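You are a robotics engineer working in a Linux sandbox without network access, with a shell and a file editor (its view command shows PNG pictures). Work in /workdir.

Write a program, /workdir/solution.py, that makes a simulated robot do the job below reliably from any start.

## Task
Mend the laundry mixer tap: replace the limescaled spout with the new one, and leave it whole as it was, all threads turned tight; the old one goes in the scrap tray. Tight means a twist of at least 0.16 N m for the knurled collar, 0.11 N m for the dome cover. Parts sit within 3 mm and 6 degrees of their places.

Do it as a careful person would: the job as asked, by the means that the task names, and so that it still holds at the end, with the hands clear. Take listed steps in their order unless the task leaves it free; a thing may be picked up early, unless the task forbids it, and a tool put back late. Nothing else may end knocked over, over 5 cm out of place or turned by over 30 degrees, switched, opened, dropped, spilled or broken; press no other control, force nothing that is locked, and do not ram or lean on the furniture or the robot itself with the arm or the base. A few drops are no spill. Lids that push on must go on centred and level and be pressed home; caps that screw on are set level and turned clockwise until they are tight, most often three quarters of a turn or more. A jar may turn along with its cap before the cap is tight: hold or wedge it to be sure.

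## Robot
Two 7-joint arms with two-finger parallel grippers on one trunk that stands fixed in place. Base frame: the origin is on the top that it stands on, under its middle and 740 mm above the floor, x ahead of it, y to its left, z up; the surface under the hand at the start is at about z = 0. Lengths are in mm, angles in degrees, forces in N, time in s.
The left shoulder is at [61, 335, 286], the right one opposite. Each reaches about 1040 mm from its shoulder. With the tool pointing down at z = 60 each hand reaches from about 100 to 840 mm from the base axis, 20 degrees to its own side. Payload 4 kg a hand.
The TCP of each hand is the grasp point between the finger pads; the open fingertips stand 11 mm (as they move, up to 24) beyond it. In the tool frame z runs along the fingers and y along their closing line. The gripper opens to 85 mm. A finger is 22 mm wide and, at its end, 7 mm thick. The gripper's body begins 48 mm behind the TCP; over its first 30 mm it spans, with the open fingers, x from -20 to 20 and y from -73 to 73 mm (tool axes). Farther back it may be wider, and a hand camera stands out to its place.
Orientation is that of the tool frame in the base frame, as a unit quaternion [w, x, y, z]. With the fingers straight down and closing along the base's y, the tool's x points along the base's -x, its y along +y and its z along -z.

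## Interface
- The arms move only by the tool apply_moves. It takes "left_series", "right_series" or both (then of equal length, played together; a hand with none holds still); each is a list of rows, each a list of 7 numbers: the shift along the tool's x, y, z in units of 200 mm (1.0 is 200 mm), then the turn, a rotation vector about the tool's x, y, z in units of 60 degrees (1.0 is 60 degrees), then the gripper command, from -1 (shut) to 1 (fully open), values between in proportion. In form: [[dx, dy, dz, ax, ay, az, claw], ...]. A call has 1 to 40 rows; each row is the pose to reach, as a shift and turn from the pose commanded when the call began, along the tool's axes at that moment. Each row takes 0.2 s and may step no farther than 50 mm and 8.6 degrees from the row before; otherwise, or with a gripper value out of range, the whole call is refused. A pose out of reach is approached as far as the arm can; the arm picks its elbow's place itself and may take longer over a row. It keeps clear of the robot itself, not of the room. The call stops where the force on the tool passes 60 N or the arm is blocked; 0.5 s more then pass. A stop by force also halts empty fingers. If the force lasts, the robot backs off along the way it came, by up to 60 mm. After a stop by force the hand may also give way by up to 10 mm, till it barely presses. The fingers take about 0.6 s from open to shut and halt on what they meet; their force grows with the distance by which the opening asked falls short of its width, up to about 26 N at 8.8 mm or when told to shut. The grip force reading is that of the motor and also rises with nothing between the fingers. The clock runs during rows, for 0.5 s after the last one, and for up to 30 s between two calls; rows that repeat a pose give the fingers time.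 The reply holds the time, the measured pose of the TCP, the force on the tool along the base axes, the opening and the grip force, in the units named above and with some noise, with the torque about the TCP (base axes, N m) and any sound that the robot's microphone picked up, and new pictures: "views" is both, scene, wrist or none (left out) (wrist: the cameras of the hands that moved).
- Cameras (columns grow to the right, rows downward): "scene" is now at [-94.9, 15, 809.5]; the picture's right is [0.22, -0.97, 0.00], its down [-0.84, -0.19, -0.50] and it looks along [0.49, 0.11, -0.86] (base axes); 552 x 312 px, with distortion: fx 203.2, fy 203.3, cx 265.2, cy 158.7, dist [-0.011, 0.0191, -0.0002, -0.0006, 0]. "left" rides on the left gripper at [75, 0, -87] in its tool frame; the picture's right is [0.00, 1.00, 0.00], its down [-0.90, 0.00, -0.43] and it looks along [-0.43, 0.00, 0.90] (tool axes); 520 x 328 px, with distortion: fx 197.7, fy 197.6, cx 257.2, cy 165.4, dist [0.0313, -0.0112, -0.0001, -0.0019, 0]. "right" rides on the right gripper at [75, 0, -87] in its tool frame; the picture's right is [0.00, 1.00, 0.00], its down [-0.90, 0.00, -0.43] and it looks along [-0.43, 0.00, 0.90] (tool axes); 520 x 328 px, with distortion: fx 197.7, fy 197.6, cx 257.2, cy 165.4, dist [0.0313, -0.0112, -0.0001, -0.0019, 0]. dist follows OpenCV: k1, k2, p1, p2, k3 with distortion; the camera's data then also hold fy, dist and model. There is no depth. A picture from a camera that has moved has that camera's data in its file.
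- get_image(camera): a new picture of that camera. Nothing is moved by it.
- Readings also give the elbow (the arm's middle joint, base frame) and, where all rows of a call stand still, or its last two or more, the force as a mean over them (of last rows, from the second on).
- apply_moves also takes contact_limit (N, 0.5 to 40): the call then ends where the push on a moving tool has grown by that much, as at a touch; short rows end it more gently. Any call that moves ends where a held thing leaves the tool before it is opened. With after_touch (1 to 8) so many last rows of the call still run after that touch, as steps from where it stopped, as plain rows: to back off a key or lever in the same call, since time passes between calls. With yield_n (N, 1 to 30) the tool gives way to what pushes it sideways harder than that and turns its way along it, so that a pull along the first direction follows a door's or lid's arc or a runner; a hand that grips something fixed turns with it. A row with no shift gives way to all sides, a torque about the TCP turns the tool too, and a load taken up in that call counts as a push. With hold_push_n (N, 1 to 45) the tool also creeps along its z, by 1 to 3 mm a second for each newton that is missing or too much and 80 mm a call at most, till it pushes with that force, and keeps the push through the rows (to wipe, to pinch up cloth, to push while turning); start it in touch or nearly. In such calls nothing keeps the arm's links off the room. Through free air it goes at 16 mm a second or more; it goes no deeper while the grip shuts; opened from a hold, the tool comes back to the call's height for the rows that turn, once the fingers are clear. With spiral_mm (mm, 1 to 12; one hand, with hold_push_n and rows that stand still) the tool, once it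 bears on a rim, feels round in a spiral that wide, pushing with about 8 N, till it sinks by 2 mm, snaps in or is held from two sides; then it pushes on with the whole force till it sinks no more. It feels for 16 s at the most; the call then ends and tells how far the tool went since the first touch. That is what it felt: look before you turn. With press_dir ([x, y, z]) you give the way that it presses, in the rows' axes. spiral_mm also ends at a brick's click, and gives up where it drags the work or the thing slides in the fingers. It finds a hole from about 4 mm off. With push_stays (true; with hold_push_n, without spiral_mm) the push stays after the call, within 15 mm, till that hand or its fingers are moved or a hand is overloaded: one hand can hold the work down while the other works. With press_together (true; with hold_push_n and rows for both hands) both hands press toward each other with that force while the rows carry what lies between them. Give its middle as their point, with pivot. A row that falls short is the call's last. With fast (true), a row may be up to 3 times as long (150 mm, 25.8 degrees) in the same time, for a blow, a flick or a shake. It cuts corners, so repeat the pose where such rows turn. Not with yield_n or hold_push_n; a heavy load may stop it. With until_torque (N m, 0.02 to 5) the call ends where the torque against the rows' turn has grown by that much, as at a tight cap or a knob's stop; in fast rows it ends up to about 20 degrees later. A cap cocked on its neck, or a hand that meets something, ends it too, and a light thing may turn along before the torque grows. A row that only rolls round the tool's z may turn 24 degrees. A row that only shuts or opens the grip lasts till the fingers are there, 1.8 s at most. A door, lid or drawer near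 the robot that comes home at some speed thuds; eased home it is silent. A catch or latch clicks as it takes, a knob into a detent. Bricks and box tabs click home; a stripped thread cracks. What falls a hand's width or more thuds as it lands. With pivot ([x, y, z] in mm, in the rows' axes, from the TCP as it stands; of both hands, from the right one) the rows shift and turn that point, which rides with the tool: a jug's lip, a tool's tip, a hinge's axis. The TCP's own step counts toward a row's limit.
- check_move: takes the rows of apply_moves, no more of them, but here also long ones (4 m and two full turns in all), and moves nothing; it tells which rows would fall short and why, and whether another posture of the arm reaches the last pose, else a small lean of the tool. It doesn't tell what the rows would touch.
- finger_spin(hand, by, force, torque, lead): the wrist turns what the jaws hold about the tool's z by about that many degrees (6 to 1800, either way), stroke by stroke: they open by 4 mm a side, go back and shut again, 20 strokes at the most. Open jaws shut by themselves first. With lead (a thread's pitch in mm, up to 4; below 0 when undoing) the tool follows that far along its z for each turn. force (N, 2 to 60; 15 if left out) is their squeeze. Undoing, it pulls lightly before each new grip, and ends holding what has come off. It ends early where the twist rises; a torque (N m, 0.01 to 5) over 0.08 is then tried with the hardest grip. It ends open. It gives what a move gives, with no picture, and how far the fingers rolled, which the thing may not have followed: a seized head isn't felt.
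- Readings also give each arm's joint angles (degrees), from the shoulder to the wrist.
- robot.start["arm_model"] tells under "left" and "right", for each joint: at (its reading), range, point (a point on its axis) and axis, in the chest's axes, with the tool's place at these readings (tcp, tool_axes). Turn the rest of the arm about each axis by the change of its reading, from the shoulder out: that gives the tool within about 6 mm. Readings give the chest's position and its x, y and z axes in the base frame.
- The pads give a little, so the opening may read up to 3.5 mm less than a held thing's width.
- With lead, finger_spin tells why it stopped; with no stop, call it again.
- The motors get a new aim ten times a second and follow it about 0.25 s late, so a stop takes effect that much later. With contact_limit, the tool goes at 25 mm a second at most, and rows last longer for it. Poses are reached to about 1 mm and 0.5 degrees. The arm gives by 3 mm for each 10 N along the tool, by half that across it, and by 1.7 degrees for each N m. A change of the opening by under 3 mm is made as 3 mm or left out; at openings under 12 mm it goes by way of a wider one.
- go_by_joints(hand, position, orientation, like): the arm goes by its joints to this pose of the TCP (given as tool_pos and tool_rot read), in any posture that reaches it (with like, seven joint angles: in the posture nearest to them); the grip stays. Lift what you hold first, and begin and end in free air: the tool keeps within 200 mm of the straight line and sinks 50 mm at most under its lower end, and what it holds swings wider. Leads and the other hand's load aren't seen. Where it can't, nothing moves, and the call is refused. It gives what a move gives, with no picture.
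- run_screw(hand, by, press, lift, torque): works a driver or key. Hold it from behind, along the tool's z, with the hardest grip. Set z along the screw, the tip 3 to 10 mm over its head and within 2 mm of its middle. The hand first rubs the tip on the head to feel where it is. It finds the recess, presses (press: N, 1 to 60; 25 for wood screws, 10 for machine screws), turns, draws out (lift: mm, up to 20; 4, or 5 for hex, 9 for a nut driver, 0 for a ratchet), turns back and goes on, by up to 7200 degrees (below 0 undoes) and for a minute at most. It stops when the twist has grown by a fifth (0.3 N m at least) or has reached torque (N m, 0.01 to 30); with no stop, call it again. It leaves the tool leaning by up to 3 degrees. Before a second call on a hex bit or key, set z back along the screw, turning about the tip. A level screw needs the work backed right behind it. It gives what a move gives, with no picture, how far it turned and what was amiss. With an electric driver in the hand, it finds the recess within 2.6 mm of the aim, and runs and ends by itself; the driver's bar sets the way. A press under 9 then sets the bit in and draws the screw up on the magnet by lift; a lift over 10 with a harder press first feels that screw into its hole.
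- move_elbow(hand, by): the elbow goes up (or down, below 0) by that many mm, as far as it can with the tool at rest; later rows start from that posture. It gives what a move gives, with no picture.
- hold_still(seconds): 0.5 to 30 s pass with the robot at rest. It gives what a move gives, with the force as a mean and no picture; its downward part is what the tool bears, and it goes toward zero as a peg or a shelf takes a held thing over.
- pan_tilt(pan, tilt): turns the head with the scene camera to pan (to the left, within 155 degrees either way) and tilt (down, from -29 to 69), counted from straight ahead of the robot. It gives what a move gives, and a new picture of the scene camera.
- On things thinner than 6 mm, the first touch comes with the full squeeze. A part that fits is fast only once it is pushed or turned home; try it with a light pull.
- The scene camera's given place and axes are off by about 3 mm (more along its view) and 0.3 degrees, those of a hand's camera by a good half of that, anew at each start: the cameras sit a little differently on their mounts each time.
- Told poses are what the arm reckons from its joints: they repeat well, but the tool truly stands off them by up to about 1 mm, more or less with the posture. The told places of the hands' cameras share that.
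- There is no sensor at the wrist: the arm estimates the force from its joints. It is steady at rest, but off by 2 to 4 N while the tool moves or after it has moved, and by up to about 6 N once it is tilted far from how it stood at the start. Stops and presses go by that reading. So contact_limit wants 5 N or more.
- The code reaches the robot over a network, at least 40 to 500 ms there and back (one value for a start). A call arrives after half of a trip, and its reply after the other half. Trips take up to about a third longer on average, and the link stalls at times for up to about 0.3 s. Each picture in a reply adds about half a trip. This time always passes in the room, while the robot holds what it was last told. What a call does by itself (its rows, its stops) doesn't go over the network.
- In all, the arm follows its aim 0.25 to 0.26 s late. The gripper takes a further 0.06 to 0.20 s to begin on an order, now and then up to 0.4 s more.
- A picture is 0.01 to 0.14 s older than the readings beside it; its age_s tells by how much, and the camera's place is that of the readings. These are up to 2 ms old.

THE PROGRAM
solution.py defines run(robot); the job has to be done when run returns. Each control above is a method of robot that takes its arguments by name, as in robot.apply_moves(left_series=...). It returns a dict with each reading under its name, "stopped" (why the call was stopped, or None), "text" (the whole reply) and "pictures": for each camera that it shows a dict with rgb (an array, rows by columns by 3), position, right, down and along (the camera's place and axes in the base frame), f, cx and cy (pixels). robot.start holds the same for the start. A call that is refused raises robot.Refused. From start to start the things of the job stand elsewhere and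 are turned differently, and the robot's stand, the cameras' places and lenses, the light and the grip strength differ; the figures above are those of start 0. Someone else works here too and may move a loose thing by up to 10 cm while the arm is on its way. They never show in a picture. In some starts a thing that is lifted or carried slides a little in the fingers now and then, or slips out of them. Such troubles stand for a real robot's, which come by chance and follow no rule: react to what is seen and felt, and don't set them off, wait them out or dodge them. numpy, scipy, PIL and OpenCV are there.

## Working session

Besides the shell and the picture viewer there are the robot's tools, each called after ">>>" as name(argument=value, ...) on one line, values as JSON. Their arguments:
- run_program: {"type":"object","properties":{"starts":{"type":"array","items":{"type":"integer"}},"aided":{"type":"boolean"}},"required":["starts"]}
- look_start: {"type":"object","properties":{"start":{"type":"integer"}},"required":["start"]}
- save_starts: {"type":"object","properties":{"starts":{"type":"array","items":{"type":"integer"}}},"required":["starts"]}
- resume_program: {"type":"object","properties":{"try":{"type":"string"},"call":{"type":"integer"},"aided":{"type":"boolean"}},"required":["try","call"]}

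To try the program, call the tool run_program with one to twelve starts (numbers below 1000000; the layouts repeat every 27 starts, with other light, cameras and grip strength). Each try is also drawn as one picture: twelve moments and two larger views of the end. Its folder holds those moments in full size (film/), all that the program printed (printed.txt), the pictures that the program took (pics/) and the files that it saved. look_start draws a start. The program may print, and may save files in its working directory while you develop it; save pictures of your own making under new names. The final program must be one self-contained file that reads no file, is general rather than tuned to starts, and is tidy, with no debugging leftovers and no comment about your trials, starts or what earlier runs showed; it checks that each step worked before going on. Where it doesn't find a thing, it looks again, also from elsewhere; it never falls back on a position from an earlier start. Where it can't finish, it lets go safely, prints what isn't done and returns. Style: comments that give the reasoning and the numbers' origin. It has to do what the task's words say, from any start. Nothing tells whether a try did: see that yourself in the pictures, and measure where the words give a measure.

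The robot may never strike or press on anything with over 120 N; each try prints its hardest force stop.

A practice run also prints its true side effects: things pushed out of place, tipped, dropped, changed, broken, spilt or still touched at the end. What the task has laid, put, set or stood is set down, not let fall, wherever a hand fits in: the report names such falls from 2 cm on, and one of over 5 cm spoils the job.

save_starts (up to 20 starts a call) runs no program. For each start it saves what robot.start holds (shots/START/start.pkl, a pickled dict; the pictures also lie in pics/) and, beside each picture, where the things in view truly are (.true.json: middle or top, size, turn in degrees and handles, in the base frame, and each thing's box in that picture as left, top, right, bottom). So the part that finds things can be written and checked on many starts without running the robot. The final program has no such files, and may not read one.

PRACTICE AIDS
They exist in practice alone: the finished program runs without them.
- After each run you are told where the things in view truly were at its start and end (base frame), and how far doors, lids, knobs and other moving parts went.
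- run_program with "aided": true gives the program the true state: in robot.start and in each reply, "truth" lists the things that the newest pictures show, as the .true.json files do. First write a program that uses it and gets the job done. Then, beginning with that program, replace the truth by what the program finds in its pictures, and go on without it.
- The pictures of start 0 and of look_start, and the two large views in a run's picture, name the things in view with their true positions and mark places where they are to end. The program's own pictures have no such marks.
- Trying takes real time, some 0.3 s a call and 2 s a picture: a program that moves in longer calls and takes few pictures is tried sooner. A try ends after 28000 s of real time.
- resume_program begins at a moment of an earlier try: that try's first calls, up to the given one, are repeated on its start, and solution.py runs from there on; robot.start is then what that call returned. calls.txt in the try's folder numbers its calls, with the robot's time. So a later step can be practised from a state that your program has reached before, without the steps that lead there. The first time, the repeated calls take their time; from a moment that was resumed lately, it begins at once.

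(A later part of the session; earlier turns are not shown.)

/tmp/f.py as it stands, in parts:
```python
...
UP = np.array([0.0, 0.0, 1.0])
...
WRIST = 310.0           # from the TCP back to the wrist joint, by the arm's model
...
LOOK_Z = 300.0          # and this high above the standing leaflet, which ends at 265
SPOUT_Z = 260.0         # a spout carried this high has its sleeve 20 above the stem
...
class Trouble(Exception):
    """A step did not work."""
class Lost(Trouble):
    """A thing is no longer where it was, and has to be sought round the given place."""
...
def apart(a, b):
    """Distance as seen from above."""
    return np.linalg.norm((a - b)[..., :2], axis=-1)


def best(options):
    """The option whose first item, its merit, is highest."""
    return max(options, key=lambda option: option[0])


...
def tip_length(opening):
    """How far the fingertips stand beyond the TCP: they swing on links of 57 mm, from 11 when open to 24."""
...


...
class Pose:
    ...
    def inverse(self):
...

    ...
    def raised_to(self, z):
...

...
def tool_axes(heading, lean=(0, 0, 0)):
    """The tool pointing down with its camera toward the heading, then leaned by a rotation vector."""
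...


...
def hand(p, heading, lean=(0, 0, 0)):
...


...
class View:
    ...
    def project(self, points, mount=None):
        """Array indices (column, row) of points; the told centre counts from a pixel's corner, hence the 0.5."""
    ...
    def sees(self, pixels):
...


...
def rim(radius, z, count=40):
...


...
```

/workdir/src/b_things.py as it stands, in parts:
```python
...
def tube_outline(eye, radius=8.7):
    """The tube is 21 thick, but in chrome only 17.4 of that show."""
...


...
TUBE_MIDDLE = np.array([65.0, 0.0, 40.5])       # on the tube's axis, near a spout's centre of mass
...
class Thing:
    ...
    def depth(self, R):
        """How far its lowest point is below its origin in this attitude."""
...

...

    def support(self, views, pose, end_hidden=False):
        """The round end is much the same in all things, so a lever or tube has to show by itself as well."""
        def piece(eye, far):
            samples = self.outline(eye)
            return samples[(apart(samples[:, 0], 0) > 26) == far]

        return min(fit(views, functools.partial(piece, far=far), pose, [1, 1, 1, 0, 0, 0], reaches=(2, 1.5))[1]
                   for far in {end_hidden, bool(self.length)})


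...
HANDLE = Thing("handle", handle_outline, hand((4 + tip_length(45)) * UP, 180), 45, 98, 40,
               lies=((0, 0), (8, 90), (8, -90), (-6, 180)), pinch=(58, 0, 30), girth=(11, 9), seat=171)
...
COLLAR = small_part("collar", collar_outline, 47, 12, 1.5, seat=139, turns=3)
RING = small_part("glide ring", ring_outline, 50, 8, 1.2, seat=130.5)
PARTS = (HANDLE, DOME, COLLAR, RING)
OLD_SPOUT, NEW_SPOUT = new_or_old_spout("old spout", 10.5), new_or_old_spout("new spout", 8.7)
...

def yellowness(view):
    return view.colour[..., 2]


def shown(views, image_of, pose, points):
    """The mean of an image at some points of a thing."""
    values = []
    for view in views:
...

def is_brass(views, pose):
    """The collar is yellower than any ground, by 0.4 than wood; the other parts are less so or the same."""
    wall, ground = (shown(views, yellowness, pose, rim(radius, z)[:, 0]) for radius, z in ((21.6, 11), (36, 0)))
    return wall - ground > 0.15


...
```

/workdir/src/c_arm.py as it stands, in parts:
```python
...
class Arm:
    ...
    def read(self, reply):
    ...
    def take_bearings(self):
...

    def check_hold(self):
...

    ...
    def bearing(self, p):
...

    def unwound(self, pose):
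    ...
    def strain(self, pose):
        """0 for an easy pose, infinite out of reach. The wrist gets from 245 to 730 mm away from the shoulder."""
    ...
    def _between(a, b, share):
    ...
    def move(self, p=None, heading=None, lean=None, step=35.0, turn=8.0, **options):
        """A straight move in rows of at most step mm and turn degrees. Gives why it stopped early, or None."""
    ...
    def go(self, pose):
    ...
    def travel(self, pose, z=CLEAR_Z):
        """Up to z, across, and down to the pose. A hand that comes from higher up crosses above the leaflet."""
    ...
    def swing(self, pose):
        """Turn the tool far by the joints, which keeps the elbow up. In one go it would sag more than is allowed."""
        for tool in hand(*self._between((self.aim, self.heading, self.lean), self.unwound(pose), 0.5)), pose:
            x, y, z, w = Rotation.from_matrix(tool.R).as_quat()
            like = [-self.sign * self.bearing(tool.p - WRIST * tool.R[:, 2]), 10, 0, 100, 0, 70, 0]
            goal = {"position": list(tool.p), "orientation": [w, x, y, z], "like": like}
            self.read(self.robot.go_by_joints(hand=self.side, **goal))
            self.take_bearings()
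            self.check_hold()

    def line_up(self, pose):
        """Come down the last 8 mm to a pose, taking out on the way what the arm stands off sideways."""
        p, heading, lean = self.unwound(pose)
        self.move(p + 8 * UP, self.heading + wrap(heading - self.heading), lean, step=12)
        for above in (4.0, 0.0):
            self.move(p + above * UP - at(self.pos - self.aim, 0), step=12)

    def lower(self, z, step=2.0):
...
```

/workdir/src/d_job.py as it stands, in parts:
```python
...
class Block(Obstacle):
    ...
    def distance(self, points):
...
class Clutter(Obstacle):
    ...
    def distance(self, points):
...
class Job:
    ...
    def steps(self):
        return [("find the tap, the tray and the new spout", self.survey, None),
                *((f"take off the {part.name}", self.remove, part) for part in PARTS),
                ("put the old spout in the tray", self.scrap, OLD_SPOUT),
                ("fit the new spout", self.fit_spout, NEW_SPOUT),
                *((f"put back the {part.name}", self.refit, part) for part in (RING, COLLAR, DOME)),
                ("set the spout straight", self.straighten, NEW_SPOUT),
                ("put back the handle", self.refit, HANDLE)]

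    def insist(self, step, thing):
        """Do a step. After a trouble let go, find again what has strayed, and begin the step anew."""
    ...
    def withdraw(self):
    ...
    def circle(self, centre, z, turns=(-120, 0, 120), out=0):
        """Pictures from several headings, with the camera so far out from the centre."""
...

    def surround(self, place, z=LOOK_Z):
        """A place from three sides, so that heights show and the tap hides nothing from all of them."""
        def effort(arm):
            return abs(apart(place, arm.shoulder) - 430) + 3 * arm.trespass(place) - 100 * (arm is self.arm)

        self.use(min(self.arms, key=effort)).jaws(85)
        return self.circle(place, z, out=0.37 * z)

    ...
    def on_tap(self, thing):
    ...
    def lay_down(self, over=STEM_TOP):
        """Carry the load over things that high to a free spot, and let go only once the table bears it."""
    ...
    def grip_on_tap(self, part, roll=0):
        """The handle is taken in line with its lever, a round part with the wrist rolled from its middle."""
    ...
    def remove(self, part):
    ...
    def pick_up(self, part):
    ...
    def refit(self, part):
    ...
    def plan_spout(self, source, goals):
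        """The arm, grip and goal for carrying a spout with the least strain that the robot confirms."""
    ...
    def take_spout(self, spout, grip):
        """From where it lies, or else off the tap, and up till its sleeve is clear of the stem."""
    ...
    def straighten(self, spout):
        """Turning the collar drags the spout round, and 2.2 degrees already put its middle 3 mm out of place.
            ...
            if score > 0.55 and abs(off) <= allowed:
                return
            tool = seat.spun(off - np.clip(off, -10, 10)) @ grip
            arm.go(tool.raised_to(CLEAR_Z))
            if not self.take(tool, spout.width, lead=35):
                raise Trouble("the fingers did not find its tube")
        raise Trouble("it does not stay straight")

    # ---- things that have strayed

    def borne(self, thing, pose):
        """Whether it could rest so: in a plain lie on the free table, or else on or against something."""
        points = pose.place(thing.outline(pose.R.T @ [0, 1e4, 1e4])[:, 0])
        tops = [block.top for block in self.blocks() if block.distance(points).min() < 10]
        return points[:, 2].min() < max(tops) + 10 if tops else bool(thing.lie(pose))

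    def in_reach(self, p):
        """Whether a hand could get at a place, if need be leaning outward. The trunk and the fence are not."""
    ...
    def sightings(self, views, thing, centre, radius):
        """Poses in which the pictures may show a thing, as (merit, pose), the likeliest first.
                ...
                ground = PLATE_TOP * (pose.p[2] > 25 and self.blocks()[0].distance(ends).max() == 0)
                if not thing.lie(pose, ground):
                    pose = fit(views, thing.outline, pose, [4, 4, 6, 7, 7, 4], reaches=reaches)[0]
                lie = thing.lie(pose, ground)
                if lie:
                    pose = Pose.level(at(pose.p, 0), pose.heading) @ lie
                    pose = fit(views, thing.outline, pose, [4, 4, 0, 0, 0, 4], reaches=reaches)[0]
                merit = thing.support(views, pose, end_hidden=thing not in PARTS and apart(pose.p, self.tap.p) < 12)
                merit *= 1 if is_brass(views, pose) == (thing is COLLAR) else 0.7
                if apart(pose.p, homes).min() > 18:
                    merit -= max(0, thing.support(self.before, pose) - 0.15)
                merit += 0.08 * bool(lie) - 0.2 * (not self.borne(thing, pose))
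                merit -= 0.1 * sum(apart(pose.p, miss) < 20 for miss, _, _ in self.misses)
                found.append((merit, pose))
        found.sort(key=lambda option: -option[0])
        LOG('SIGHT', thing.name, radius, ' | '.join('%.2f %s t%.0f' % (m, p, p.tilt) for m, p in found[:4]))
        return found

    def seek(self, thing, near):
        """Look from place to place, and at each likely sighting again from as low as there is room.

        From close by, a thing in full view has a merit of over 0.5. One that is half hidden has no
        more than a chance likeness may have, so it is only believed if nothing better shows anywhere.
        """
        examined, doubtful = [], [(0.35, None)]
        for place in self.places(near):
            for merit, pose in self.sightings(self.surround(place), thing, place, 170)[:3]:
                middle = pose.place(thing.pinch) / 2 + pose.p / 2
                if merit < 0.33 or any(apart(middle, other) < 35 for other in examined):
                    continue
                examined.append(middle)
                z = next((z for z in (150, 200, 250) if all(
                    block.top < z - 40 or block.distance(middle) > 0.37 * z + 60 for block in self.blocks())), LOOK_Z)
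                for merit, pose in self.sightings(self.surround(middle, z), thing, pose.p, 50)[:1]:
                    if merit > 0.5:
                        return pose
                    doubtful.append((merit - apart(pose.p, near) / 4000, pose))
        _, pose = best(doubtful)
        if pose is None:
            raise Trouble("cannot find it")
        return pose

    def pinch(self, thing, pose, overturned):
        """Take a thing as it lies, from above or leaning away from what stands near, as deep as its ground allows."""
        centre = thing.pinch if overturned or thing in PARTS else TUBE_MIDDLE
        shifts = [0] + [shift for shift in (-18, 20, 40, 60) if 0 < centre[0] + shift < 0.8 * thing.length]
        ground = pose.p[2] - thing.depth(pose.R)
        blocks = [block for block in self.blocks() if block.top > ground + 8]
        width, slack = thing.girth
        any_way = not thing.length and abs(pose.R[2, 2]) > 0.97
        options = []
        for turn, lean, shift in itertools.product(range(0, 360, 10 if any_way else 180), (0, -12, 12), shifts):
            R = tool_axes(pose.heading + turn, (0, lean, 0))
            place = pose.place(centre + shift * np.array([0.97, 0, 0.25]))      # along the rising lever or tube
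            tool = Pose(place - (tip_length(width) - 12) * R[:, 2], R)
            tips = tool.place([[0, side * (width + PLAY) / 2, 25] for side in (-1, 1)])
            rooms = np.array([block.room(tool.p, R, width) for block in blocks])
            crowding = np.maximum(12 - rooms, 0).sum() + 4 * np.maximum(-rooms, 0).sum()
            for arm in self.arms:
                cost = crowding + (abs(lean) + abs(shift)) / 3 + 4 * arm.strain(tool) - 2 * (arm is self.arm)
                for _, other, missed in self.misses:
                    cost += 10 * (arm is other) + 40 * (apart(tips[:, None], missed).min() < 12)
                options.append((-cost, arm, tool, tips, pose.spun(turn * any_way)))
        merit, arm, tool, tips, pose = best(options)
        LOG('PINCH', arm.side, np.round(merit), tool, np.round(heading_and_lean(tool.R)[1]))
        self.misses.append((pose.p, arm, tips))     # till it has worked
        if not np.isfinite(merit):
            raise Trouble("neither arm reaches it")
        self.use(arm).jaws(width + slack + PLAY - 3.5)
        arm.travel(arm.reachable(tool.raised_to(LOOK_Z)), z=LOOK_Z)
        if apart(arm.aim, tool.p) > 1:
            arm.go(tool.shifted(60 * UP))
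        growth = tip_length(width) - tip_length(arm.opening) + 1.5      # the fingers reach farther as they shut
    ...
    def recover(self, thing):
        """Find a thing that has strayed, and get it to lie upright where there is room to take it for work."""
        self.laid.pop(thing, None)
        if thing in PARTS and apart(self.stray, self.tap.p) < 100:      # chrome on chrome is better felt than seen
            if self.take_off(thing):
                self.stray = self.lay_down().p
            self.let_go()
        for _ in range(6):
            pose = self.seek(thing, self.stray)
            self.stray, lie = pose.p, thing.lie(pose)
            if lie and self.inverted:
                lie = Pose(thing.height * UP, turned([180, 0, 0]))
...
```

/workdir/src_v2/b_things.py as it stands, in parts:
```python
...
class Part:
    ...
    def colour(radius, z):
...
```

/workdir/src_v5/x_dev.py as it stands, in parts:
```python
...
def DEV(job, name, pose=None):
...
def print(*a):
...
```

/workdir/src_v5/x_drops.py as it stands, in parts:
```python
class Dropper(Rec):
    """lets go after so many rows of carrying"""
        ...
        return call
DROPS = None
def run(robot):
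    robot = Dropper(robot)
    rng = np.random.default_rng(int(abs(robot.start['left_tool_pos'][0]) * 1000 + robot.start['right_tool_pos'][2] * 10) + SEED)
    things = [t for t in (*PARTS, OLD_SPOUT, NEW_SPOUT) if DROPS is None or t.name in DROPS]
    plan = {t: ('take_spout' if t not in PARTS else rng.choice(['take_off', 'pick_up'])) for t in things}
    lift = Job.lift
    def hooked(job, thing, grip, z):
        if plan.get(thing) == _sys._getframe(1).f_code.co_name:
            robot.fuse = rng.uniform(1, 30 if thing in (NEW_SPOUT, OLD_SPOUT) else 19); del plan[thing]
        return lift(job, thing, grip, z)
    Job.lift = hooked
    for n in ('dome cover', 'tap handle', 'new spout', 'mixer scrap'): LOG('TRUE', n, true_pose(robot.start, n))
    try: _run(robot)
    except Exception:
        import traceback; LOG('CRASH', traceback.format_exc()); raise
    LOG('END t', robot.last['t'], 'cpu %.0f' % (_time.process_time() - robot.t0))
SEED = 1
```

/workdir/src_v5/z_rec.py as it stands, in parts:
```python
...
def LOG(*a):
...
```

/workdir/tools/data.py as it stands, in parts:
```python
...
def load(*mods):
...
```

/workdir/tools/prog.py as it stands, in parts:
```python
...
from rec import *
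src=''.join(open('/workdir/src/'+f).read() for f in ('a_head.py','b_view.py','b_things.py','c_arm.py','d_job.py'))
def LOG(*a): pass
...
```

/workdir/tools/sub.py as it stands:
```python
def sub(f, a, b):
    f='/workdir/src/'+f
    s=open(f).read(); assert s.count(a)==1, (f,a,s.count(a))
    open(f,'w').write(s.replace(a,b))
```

View /workdir/view/a.png

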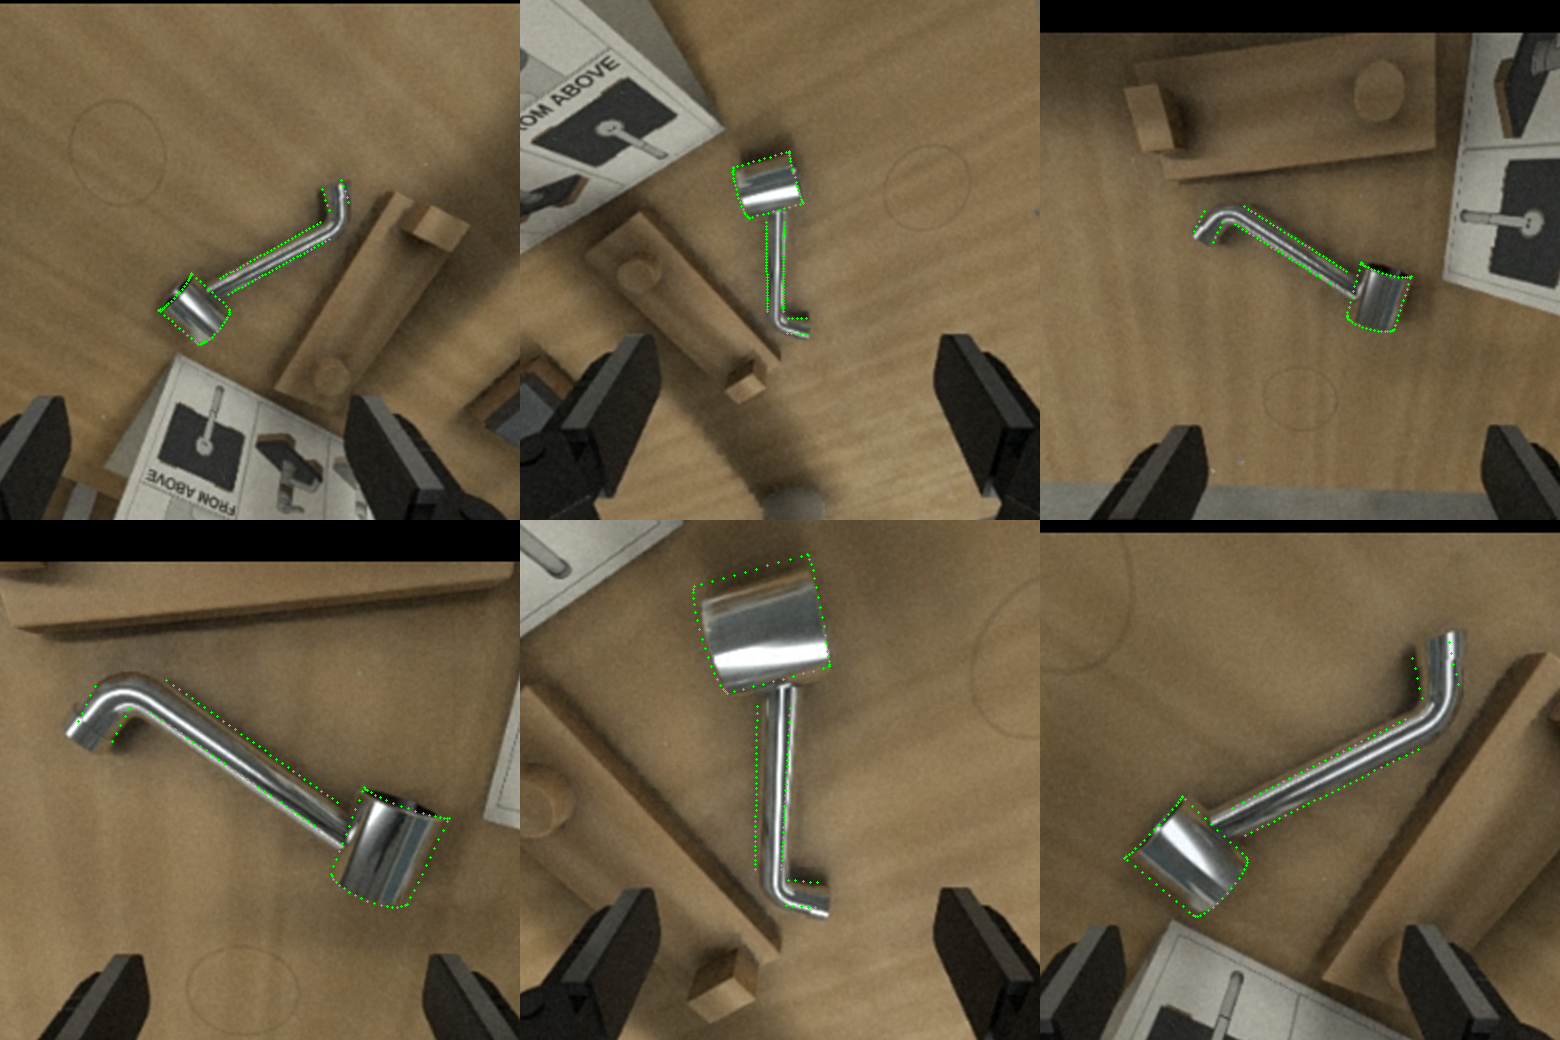

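```bash
cd /workdir && cat > /tmp/d7.py <<'EOF'
import pickle,numpy as np,collections
res=pickle.load(open('/tmp/d4.pkl','rb')); C=pickle.load(open('/tmp/cases.pkl','rb'))
TN={'handle':'tap handle','dome cover':'dome cover','collar':'knurled collar','glide ring':'glide ring','old spout':'limescaled spout','new spout':'new spout'}
np.set_printoptions(suppress=True,linewidth=200)
for i,name,a in res:
    near=(a[:,3]>0)&(a[:,4]<40)
    good=(a[:,3]>0)&(a[:,4]<8)&(abs(a[:,5])<15)
    j=np.argmax(a[:,0]+a[:,1]); j0=np.argmax(a[:,0])
    if near.any() and not (good[j] and good[j0]):
        t=C[i]['truth'][TN[name]]
        g=np.argmax(np.where(good,a[:,0]+a[:,1],-9))
        print(i,C[i]['run'][1:],name,t['centre'],t['tilt'],'| top',np.round(a[j,[0,1,4,6]],2),'| m-top',np.round(a[j0,[0,1,4,6]],2) if j0!=j else '','| good',np.round(a[g,[0,1,4,6]],2) if good.any() else None)
EOF
python /tmp/d7.py
```

```text
159 32_start13 dome cover [417.0, 37.0, 59.0] 180 | top [  0.7    0.59   0.37 180.  ] | m-top [0.72 0.5  3.96 0.  ] | good [  0.7    0.59   0.37 180.  ]
169 32_start13 old spout [464.0, -439.0, 27.0] 12 | top [ 0.67  0.78  1.24 12.  ] | m-top [  0.68   0.7    8.28 172.  ] | good [ 0.67  0.78  1.24 12.  ]
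171 32_start13 old spout [456.0, -449.0, 27.0] 12 | top [  0.49   0.72   6.46 172.  ] | m-top  | good [ 0.39  0.73  1.16 12.  ]
173 32_start13 new spout [272.0, -266.0, 59.0] 0 | top [0.46 0.83 0.74 0.  ] | m-top [ 0.49  0.68 33.09 12.  ] | good [0.46 0.83 0.74 0.  ]
189 32_start13 glide ring [541.0, 154.0, 16.0] 0 | top [0.7  0.59 3.4  0.  ] | m-top  | good [0.49 0.74 2.42 2.67]
194 32_start13 glide ring [541.0, 154.0, 16.0] 0 | top [0.7  0.61 3.53 0.  ] | m-top  | good [0.46 0.73 2.37 1.8 ]
196 32_start13 glide ring [641.0, 235.0, 16.0] 0 | top [0.67 0.9  2.21 4.16] | m-top [0.72 0.81 2.33 0.  ] | good [0.67 0.9  2.21 4.16]
222 32_start14 glide ring [413.0, 47.0, 54.0] 0 | top [ 0.4   0.31 13.95 21.81] | m-top [ 0.43  0.22 11.49  0.  ] | good None
240 32_start14 glide ring [413.0, 47.0, 54.0] 0 | top [ 0.44  0.4  13.55  9.06] | m-top [0.47 0.37 3.37 0.  ] | good [0.47 0.37 3.37 0.  ]
323 32_start17 new spout [285.0, -170.0, 148.0] 32 | top [ 0.62  0.51  5.81 24.9 ] | m-top [ 0.63  0.47  8.47 25.12] | good [ 0.62  0.51  5.81 24.9 ]
359 32_start20 new spout [394.0, -453.0, 27.0] 12 | top [  0.63   0.73   6.75 172.  ] | m-top  | good [ 0.51  0.68  4.68 12.  ]
377 32_start23 new spout [333.0, -53.0, 148.0] 32 | top [ 0.51  0.51 11.35 25.93] | m-top [ 0.55  0.42  6.56 28.67] | good [ 0.55  0.42  6.56 28.67]
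379 32_start23 new spout [333.0, -53.0, 147.0] 33 | top [ 0.56  0.45 11.85 12.05] | m-top  | good [ 0.5   0.43  7.81 27.22]
397 33_start11 new spout [438.0, -227.0, 59.0] 0 | top [  0.51   0.79  12.92 164.58] | m-top [  0.52   0.71  32.22 172.  ] | good [0.42 0.83 1.73 0.  ]
426 33_start12 new spout [272.0, -148.0, 33.0] 154 | top [  0.62   0.67   6.32 172.  ] | m-top  | good [  0.54   0.72   5.15 154.87]
443 33_start12 handle [274.0, 15.0, 47.0] 90 | top [ 0.59  0.37 31.76 90.  ] | m-top  | good [ 0.43  0.43  6.48 89.77]
450 33_start12 handle [276.0, 15.0, 47.0] 90 | top [ 0.57  0.39 31.81 90.  ] | m-top  | good [ 0.47  0.44  6.42 91.7 ]
473 33_start12 handle [584.0, 310.0, 17.0] 88 | top [ 0.37  0.67  4.91 90.  ] | m-top [ 0.42  0.52 17.05 90.  ] | good [ 0.37  0.67  4.91 90.  ]
506 33_start14 glide ring [409.0, 43.0, 54.0] 0 | top [ 0.41  0.44  7.41 22.61] | m-top [ 0.42  0.35 10.2   5.15] | good [0.38 0.41 6.87 0.  ]
537 33_start14 new spout [250.0, -179.0, 19.0] 90 | top [ 0.48  0.59 11.51 90.  ] | m-top [ 0.48  0.54  4.27 90.  ] | good [ 0.48  0.54  4.27 90.  ]
539 33_start14 new spout [393.0, -435.0, 27.0] 12 | top [  0.58   0.73   7.25 172.  ] | m-top  | good [ 0.53  0.75  1.91 12.  ]
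543 33_start14 new spout [400.0, -440.0, 27.0] 12 | top [ 0.52  0.75  2.39 12.  ] | m-top [  0.57   0.67   7.31 172.  ] | good [ 0.52  0.75  2.39 12.  ]
583 33_start17 collar [520.0, -107.0, 15.0] 25 | top [ 0.48  0.83  5.93 29.4 ] | m-top [0.62 0.61 9.67 0.  ] | good [ 0.48  0.83  5.93 29.4 ]
591 33_start17 new spout [247.0, -39.0, 31.0] 104 | top [  0.53   0.59   8.89 102.87] | m-top [  0.57   0.4    7.44 172.  ] | good [  0.45   0.61   7.72 106.76]
593 33_start17 new spout [349.0, -543.0, 19.0] 90 | top [ 0.58  0.52  3.84 90.  ] | m-top [ 0.59  0.47 10.9  90.  ] | good [ 0.58  0.52  3.84 90.  ]
607 33_start19 new spout [356.0, -319.0, 30.0] 90 | top [ 0.67  0.69 13.32 90.  ] | m-top  | good [ 0.53  0.57  7.28 90.32]
615 33_start19 new spout [356.0, -319.0, 30.0] 90 | top [  0.21   0.56  19.93 100.7 ] | m-top [ 0.4   0.36 18.05 90.  ] | good None
635 33_start19 new spout [399.0, -398.0, 27.0] 12 | top [  0.61   0.72   7.88 172.  ] | m-top  | good [ 0.56  0.67  2.34 12.  ]
641 33_start19 new spout [399.0, -400.0, 27.0] 12 | top [  0.62   0.73   7.84 172.  ] | m-top  | good [ 0.55  0.66  2.15 12.  ]
666 33_start22 new spout [429.0, -510.0, 18.0] 90 | top [  0.29   0.39  30.3  103.57] | m-top [ 0.3   0.38 25.82 90.  ] | good None
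671 33_start22 new spout [429.0, -510.0, 18.0] 90 | top [ 0.3   0.47 29.16 90.  ] | m-top [  0.32   0.32  59.94 172.  ] | good None
683 33_start22 new spout [429.0, -510.0, 18.0] 90 | top [ 0.27  0.44 10.92 90.  ] | m-top [ 0.31  0.25 14.88 12.  ] | good [ 0.24  0.29  7.73 90.  ]
686 33_start22 new spout [429.0, -510.0, 18.0] 90 | top [ 0.31  0.54 11.83 90.  ] | m-top [  0.34   0.36  11.31 172.  ] | good [ 0.28  0.42  3.08 90.  ]
```

```bash
cd /workdir && rm -rf src_v6 && cp -r src src_v6 && cat > /tmp/e1.py <<'EOF'
exec(open('/tmp/sub.py').read())
# swing: retries, fall-back, posture
sub('c_arm.py','''        """Turn the tool far by the joints, which keeps the elbow up. In one go it would sag more than is allowed."""
        for tool in hand(*self._between((self.aim, self.heading, self.lean), self.unwound(pose), 0.5)), pose:
            x, y, z, w = Rotation.from_matrix(tool.R).as_quat()
            like = [-self.sign * self.bearing(tool.p - WRIST * tool.R[:, 2]), 10, 0, 100, 0, 70, 0]
            goal = {"position": list(tool.p), "orientation": [w, x, y, z], "like": like}
            self.read(self.robot.go_by_joints(hand=self.side, **goal))
            self.take_bearings()
            self.check_hold()
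''','''        """Turn the tool far by the joints, which keeps the elbow up. In one go it would sag more than is allowed."""
        start, end = (self.aim, self.heading, self.lean), self.unwound(pose)
        for share in (0, 0.5, 1):       # the first step only untwists the arm
            tool = hand(*self._between(start, end, share))
            x, y, z, w = Rotation.from_matrix(tool.R).as_quat()
            like = [-self.sign * self.bearing(tool.p - WRIST * tool.R[:, 2]), 10, 0, 100, 0, 70, 0]
            goal = {"position": list(tool.p), "orientation": [w, x, y, z], "like": like}
            for _ in range(3):      # the robot's search for a way does not always find one
                with contextlib.suppress(self.robot.Refused):
                    self.read(self.robot.go_by_joints(hand=self.side, **goal))
                    break
            else:
                self.go(tool)
            self.take_bearings()
            self.check_hold()
''')
# straighten with the handle
sub('d_job.py','''                ("set the spout straight", self.straighten, NEW_SPOUT),
                ("put back the handle", self.refit, HANDLE)]''','''                ("set the spout straight and put back the handle", self.finish, HANDLE)]''')
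sub('d_job.py','''    # ---- things that have strayed
''','''    def finish(self, handle):
        """These two go together, since a handle that falls may knock the spout round again."""
        self.remove(handle)
        self.straighten(NEW_SPOUT)
        self.refit(handle)

    # ---- things that have strayed
''')
sub('d_job.py','''apart(self.stray, self.tap.p) < 100:''','''apart(self.stray, self.tap.p) < 150:''')
sub('d_job.py','''            raise Trouble("cannot find it")''','''            raise Lost("cannot find it", self.tap.p)''')
# finish of the surfaces
sub('b_things.py','''def is_brass(views, pose):
    """The collar is yellower than any ground, by 0.4 than wood; the other parts are less so or the same."""
    wall, ground = (shown(views, yellowness, pose, rim(radius, z)[:, 0]) for radius, z in ((21.6, 11), (36, 0)))
    return wall - ground > 0.15
''','''def streaks(views, pose):
    """How much the brightness wavers across a spout's tube: by about 0.01 on limescale, by over 0.06 on chrome."""
    wavers = [np.zeros(1)]
    for view in views:
        eye = pose.inverse().place(view.position)
        lines = [tube_outline(eye, offset)[:30, 0] for offset in np.linspace(-6.75, 6.75, 10)]
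        pixels = view.project(pose.place(lines))
        across = view.read(brightness(view), pixels)[:, view.sees(pixels).all(0)]
        shading = np.vander(np.arange(10), 3)       # that of a round matt thing is about a parabola
        wavers.append((across - shading @ np.linalg.pinv(shading) @ across).std(0))
    return np.median(np.concatenate(wavers))


def likeness(views, thing, pose):
    """1 if the surface suits the thing. The spouts, which have the same shape, must never be mixed up.

    Against wood, the collar's wall is 0.4 yellower and the ring's 0.55 darker; chrome is neither.
    """
    if thing not in PARTS:
        return float((streaks(views, pose) > 0.035) == (thing is NEW_SPOUT))
    yellower, brighter = (shown(views, image_of, pose, rim(22, 10)[:, 0]) - shown(views, image_of, pose, rim(36, 0)[:, 0])
                          for image_of in (yellowness, brightness))
    seen = COLLAR if yellower > 0.15 else RING if brighter < -0.18 else None
    return 1.0 if seen is (thing if thing in (COLLAR, RING) else None) else 0.7
''')
sub('b_things.py','''def yellowness(view):
    return view.colour[..., 2]
''','''def yellowness(view):
    return view.colour[..., 2]


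def brightness(view):
    return view.colour[..., 0]
''')
sub('d_job.py','''                merit *= 1 if is_brass(views, pose) == (thing is COLLAR) else 0.7
''','''                merit *= likeness(views, thing, pose)
''')
# wall pinch
sub('d_job.py','''        centre = thing.pinch if overturned or thing in PARTS else TUBE_MIDDLE
        shifts = [0] + [shift for shift in (-18, 20, 40, 60) if 0 < centre[0] + shift < 0.8 * thing.length]
        ground = pose.p[2] - thing.depth(pose.R)
        blocks = [block for block in self.blocks() if block.top > ground + 8]
        width, slack = thing.girth
        any_way = not thing.length and abs(pose.R[2, 2]) > 0.97
        options = []
        for turn, lean, shift in itertools.product(range(0, 360, 10 if any_way else 180), (0, -12, 12), shifts):
            R = tool_axes(pose.heading + turn, (0, lean, 0))
            place = pose.place(centre + shift * np.array([0.97, 0, 0.25]))      # along the rising lever or tube
            tool = Pose(place - (tip_length(width) - 12) * R[:, 2], R)
''','''        ground = pose.p[2] - thing.depth(pose.R)
        blocks = [block for block in self.blocks() if block.top > ground + 8]
        any_way = not thing.length and abs(pose.R[2, 2]) > 0.97
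        turns, holds, options = range(0, 360, 10 if any_way else 180), thing.holds(overturned), []
        for turn, lean, (point, width, slack) in itertools.product(turns, (0, -12, 12), holds):
            R, spun = tool_axes(pose.heading + turn, (0, lean, 0)), pose.spun(turn * any_way)
            tool = Pose(spun.place(point) - (tip_length(width) - 12) * R[:, 2], R)
''')
sub('d_job.py','''                cost = crowding + (abs(lean) + abs(shift)) / 3 + 4 * arm.strain(tool) - 2 * (arm is self.arm)
''','''                cost = crowding + (abs(lean) + apart(point, holds[0][0])) / 3
                cost += 4 * arm.strain(tool) - 2 * (arm is self.arm)
''')
sub('d_job.py','''                options.append((-cost, arm, tool, tips, pose.spun(turn * any_way)))
        merit, arm, tool, tips, pose = best(options)
''','''                options.append((-cost, arm, tool, tips, spun, width, slack))
        merit, arm, tool, tips, pose, width, slack = best(options)
''')
sub('b_things.py','''    def support(self, views, pose, end_hidden=False):''','''    def holds(self, overturned):
        """Places for the fingers on it as it lies, the best first, each with its width and that width's slack.

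        They lie along a rising lever or tube. A ring in a corner can still be taken by its wall.
        """
        first = np.array(self.pinch if overturned or self in PARTS else TUBE_MIDDLE)
        shifts = [0] + [shift for shift in (-18, 20, 40, 60) if 0 < first[0] + shift < 0.8 * self.length]
        walls = [(first + [0, y, 0], 7, 5) for y in (-22, 22) if self in (COLLAR, RING) and not overturned]
        return [(first + shift * np.array([0.97, 0, 0.25]), *self.girth) for shift in shifts] + walls

    def support(self, views, pose, end_hidden=False):''')
# more oblique close looks
sub('d_job.py','''    def surround(self, place, z=LOOK_Z):
        """A place from three sides, so that heights show and the tap hides nothing from all of them."""''','''    def surround(self, place, z=LOOK_Z, out=110):
        """A place from three sides, so that heights show and the tap hides nothing from all of them."""''')
sub('d_job.py','''        return self.circle(place, z, out=0.37 * z)''','''        return self.circle(place, z, out=out)''')
sub('d_job.py','''                z = next((z for z in (150, 200, 250) if all(
                    block.top < z - 40 or block.distance(middle) > 0.37 * z + 60 for block in self.blocks())), LOOK_Z)
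                for merit, pose in self.sightings(self.surround(middle, z), thing, pose.p, 50)[:1]:''','''                for merit, pose in self.sightings(self.close_looks(middle), thing, pose.p, 50)[:1]:''')
sub('d_job.py','''    def seek(self, thing, near):''','''    def close_looks(self, place):
        """From as low as there is room, and at 30 degrees, so that a wrong height shows plainly."""
        for z in (150, 200, 250, LOOK_Z):
            out = 0.55 * (z + 87)       # the camera is 87 above the TCP, its housing 45
            if all(block.distance(place) > (out + 40) * (block.top > z + 45) - 1 and
                   block.distance(place) > (out - 15) * (block.top > z - 30) - 1 for block in self.blocks()):
                break
        return self.surround(place, z, out)

    def seek(self, thing, near):''')
EOF
python /tmp/e1.py && cat > src/x_cycle.py <<'EOF'
exec(open('/workdir/src/x_drops.py').read().split('DROPS = None')[0]) if False else None
def run(robot):
    """drop one thing again and again"""
    robot = Dropper(robot)
    rng = np.random.default_rng(int(abs(robot.start['left_tool_pos'][0]) * 1000 + robot.start['right_tool_pos'][2] * 10) + SEED)
    job = Job(robot); job.insist(job.survey, None)
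    def carry(thing):
        if thing is NEW_SPOUT:
            grip, _ = job.plan_spout(job.laid[thing], [job.on_tap(thing)])
            job.take_spout(thing, grip)
            goal = (job.on_tap(thing) @ grip).raised_to(SPOUT_Z)
            goal = Pose(goal.p + 0.35 * (job.arm.aim - goal.p) * [1, 1, 0], goal.R)
        else:
            job.pick_up(thing); goal = job.grip_on_tap(thing).raised_to(240)
        if left:
            left.pop(); robot.fuse = rng.uniform(0, 9)
            job.arm.travel(goal, z=goal.p[2]); robot.fuse = 0; job.arm.move(job.arm.aim + 3 * UP)
        job.laid[thing] = job.lay_down(); DEV(job, thing.name, job.laid[thing])
    for thing in CYCLE:
        if thing in PARTS:
            for p in PARTS[:PARTS.index(thing) + 1]: job.insist(job.remove, p)
        left = [1] * TIMES
        LOG('CYCLE', thing.name, job.insist(carry, thing))
    job.withdraw()
    LOG('END t', robot.last['t'], 'cpu %.0f' % (_time.process_time() - robot.t0))
CYCLE, TIMES = [NEW_SPOUT], 3
EOF
sed -i 1d src/x_cycle.py; ./mk src/x_drops.py src/x_cycle.py; grep -n "is_brass" src/*.py
```

```text
(no output)
```

>>> run_program(starts=[14,19,22,13,16,20], aided=true)

```text
start 14: the program ran to its end; ended at 3675 s after 1268 calls; force stops 0; side effects: none; picture: runs/034_start14/film.png
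truly, at the start (base frame, mm): new spout middle [320.0, -278.0, 59.0], turned -59.0 degrees; glide ring middle [369.0, 0.0, 134.0], turned -90.0 degrees; knurled collar middle [370.0, 0.0, 145.0], turned -90.0 degrees; dome cover middle [370.0, 0.0, 160.0], turned -90.0 degrees; tap handle middle [332.0, 0.0, 190.0], turned -90.0 degrees; limescaled spout middle [291.0, 0.0, 117.0], turned -90.0 degrees; mixer scrap top [296.0, 319.0, 4.0], turned -72.0 degrees; spout stand middle [329.0, -273.0, 24.0], turned -59.0 degrees; leaflet middle [641.0, -210.0, 133.0], turned -81.0 degrees; scrap tray middle [296.0, 319.0, 14.0], turned -72.0 degrees
truly, at the end (base frame, mm): new spout middle [510.0, 140.0, 25.0], turned 61.0 degrees; glide ring middle [369.0, 0.0, 134.0], turned -90.0 degrees; knurled collar middle [370.0, 0.0, 145.0], turned -90.0 degrees; dome cover middle [370.0, 0.0, 160.0], turned -90.0 degrees; tap handle middle [332.0, 0.0, 190.0], turned -90.0 degrees; limescaled spout middle [291.0, 0.0, 117.0], turned -90.0 degrees; mixer scrap top [296.0, 319.0, 4.0], turned -72.0 degrees; scrap tray middle [296.0, 319.0, 14.0], turned -72.0 degrees; spout stand middle [329.0, -273.0, 24.0], turned -59.0 degrees
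new spout: cannot see the tap's stem
new spout: cannot see the tap's stem
new spout: cannot see the tap's stem
new spout: it slipped out of the fingers
new spout: cannot find it
new spout: cannot find it
new spout: cannot find it
new spout: it slipped out of the fingers
new spout: it slipped out of the fingers
new spout: cannot find it

start 19: the program ran to its end; ended at 923 s after 434 calls; force stops 0; side effects: none; picture: runs/034_start19/film.png
truly, at the start (base frame, mm): new spout middle [344.0, -291.0, 59.0], turned -89.0 degrees; glide ring middle [369.0, -100.0, 134.0], turned -90.0 degrees; knurled collar middle [370.0, -100.0, 145.0], turned -90.0 degrees; dome cover middle [370.0, -100.0, 160.0], turned -90.0 degrees; tap handle middle [332.0, -100.0, 190.0], turned -90.0 degrees; limescaled spout middle [291.0, -100.0, 117.0], turned -90.0 degrees; mixer scrap top [264.0, 123.0, 4.0], turned -77.0 degrees; spout stand middle [355.0, -290.0, 24.0], turned -89.0 degrees; scrap tray middle [264.0, 123.0, 14.0], turned -77.0 degrees
truly, at the end (base frame, mm): new spout middle [495.0, -16.0, 27.0], turned -138.0 degrees; glide ring middle [369.0, -100.0, 135.0], turned -92.0 degrees; knurled collar middle [370.0, -100.0, 145.0], turned -90.0 degrees; dome cover middle [370.0, -100.0, 160.0], turned -90.0 degrees; tap handle middle [332.0, -98.0, 190.0], turned -94.0 degrees; limescaled spout middle [291.0, -98.0, 118.0], turned -92.0 degrees; mixer scrap top [256.0, 144.0, 4.0], turned -72.0 degrees; spout stand middle [355.0, -290.0, 24.0], turned -89.0 degrees
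new spout: cannot see the tap's stem
new spout: cannot see the tap's stem
new spout: cannot see the tap's stem
new spout: cannot see the tap's stem
new spout: cannot see the tap's stem
new spout: cannot see the tap's stem
new spout: cannot see the tap's stem
new spout: it slipped out of the fingers
new spout: it slipped out of the fingers
new spout: it slipped out of the fingers

start 22: the program ran to its end; ended at 4265 s after 1521 calls; force stops 0; side effects: none; picture: runs/034_start22/film.png
truly, at the start (base frame, mm): new spout middle [406.0, -376.0, 59.0], turned -83.0 degrees; glide ring middle [369.0, -100.0, 134.0], turned -90.0 degrees; knurled collar middle [370.0, -100.0, 145.0], turned -90.0 degrees; dome cover middle [370.0, -100.0, 160.0], turned -90.0 degrees; tap handle middle [332.0, -100.0, 190.0], turned -90.0 degrees; limescaled spout middle [291.0, -100.0, 117.0], turned -90.0 degrees; mixer scrap top [241.0, 127.0, 4.0], turned -104.0 degrees
truly, at the end (base frame, mm): new spout middle [111.0, -172.0, 19.0], turned 11.0 degrees; glide ring middle [369.0, -100.0, 134.0], turned -90.0 degrees; knurled collar middle [370.0, -100.0, 145.0], turned -90.0 degrees; dome cover middle [370.0, -100.0, 160.0], turned -90.0 degrees; tap handle middle [332.0, -100.0, 190.0], turned -90.0 degrees; limescaled spout middle [291.0, -100.0, 117.0], turned -90.0 degrees; mixer scrap top [241.0, 127.0, 4.0], turned -104.0 degrees; spout stand middle [417.0, -375.0, 24.0], turned -83.0 degrees
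new spout: it slipped out of the fingers
new spout: it slipped out of the fingers
new spout: cannot find it
new spout: cannot find it
new spout: cannot find it
new spout: cannot find it
new spout: cannot find it
new spout: cannot find it
new spout: cannot find it
new spout: cannot find it

start 13: the program ran to its end; ended at 4142 s after 1391 calls; force stops 0; side effects: none; picture: runs/034_start13/film.png
truly, at the start (base frame, mm): new spout middle [273.0, -266.0, 59.0], turned -61.0 degrees; glide ring middle [369.0, 0.0, 134.0], turned -90.0 degrees; knurled collar middle [370.0, 0.0, 145.0], turned -90.0 degrees; dome cover middle [370.0, 0.0, 160.0], turned -90.0 degrees; tap handle middle [332.0, 0.0, 190.0], turned -90.0 degrees; limescaled spout middle [291.0, 0.0, 117.0], turned -90.0 degrees; mixer scrap top [318.0, 281.0, 4.0], turned -97.0 degrees
truly, at the end (base frame, mm): new spout middle [497.0, 115.0, 27.0], turned 0.0 degrees; glide ring middle [369.0, 0.0, 134.0], turned -90.0 degrees; knurled collar middle [370.0, 0.0, 145.0], turned -90.0 degrees; dome cover middle [370.0, 0.0, 160.0], turned -90.0 degrees; tap handle middle [332.0, 0.0, 190.0], turned -90.0 degrees; limescaled spout middle [291.0, 0.0, 117.0], turned -90.0 degrees; mixer scrap top [318.0, 281.0, 4.0], turned -97.0 degrees; spout stand middle [282.0, -261.0, 24.0], turned -61.0 degrees; scrap tray middle [318.0, 281.0, 14.0], turned -97.0 degrees
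new spout: it slipped out of the fingers
new spout: it slipped out of the fingers
new spout: it slipped out of the fingers
new spout: cannot find it
new spout: cannot find it
new spout: cannot find it
new spout: cannot find it
new spout: cannot find it
new spout: cannot find it
new spout: cannot find it

start 16: the program ran to its end; ended at 927 s after 362 calls; force stops 0; side effects: none; picture: runs/034_start16/film.png
truly, at the start (base frame, mm): new spout middle [298.0, -248.0, 59.0], turned -110.0 degrees; glide ring middle [419.0, -50.0, 134.0], turned -90.0 degrees; knurled collar middle [420.0, -50.0, 145.0], turned -90.0 degrees; dome cover middle [420.0, -50.0, 160.0], turned -90.0 degrees; tap handle middle [382.0, -50.0, 190.0], turned -90.0 degrees; limescaled spout middle [341.0, -50.0, 117.0], turned -90.0 degrees; mixer scrap top [328.0, 240.0, 4.0], turned -96.0 degrees; scrap tray middle [328.0, 240.0, 14.0], turned -96.0 degrees
truly, at the end (base frame, mm): new spout middle [235.0, 97.0, 27.0], turned -90.0 degrees; glide ring middle [420.0, -50.0, 134.0], turned -86.0 degrees; knurled collar middle [420.0, -50.0, 145.0], turned -90.0 degrees; dome cover middle [420.0, -50.0, 160.0], turned -90.0 degrees; tap handle middle [382.0, -50.0, 190.0], turned -90.0 degrees; limescaled spout middle [342.0, -56.0, 117.0], turned -86.0 degrees; mixer scrap top [328.0, 240.0, 4.0], turned -96.0 degrees; spout stand middle [303.0, -264.0, 24.0], turned -115.0 degrees
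new spout: cannot see the tap's stem
new spout: it slipped out of the fingers
new spout: it slipped out of the fingers
new spout: it slipped out of the fingers
new spout: the fingers did not find it
new spout: it slipped out of the fingers

start 20: the program ran to its end; ended at 4468 s after 1867 calls; force stops 0; side effects: none; picture: runs/034_start20/film.png
truly, at the start (base frame, mm): new spout middle [336.0, -310.0, 59.0], turned -71.0 degrees; glide ring middle [319.0, -50.0, 134.0], turned -90.0 degrees; knurled collar middle [320.0, -50.0, 145.0], turned -90.0 degrees; dome cover middle [320.0, -50.0, 160.0], turned -90.0 degrees; tap handle middle [282.0, -50.0, 190.0], turned -90.0 degrees; limescaled spout middle [241.0, -50.0, 117.0], turned -90.0 degrees; mixer scrap top [339.0, 237.0, 4.0], turned -72.0 degrees; scrap tray middle [339.0, 237.0, 14.0], turned -72.0 degrees; spout stand middle [346.0, -306.0, 24.0], turned -71.0 degrees
truly, at the end (base frame, mm): new spout middle [486.0, -1.0, 25.0], turned 31.0 degrees; glide ring middle [319.0, -50.0, 134.0], turned -90.0 degrees; knurled collar middle [320.0, -50.0, 145.0], turned -90.0 degrees; dome cover middle [320.0, -50.0, 160.0], turned -90.0 degrees; tap handle middle [282.0, -50.0, 190.0], turned -90.0 degrees; limescaled spout middle [241.0, -50.0, 117.0], turned -90.0 degrees; mixer scrap top [339.0, 237.0, 4.0], turned -72.0 degrees; spout stand middle [348.0, -313.0, 24.0], turned -74.0 degrees
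new spout: cannot see the tap's stem
new spout: it slipped out of the fingers
new spout: cannot find it
new spout: cannot find it
new spout: cannot find it
new spout: cannot find it
new spout: cannot find it
new spout: cannot find it
new spout: cannot find it
new spout: cannot find it
```

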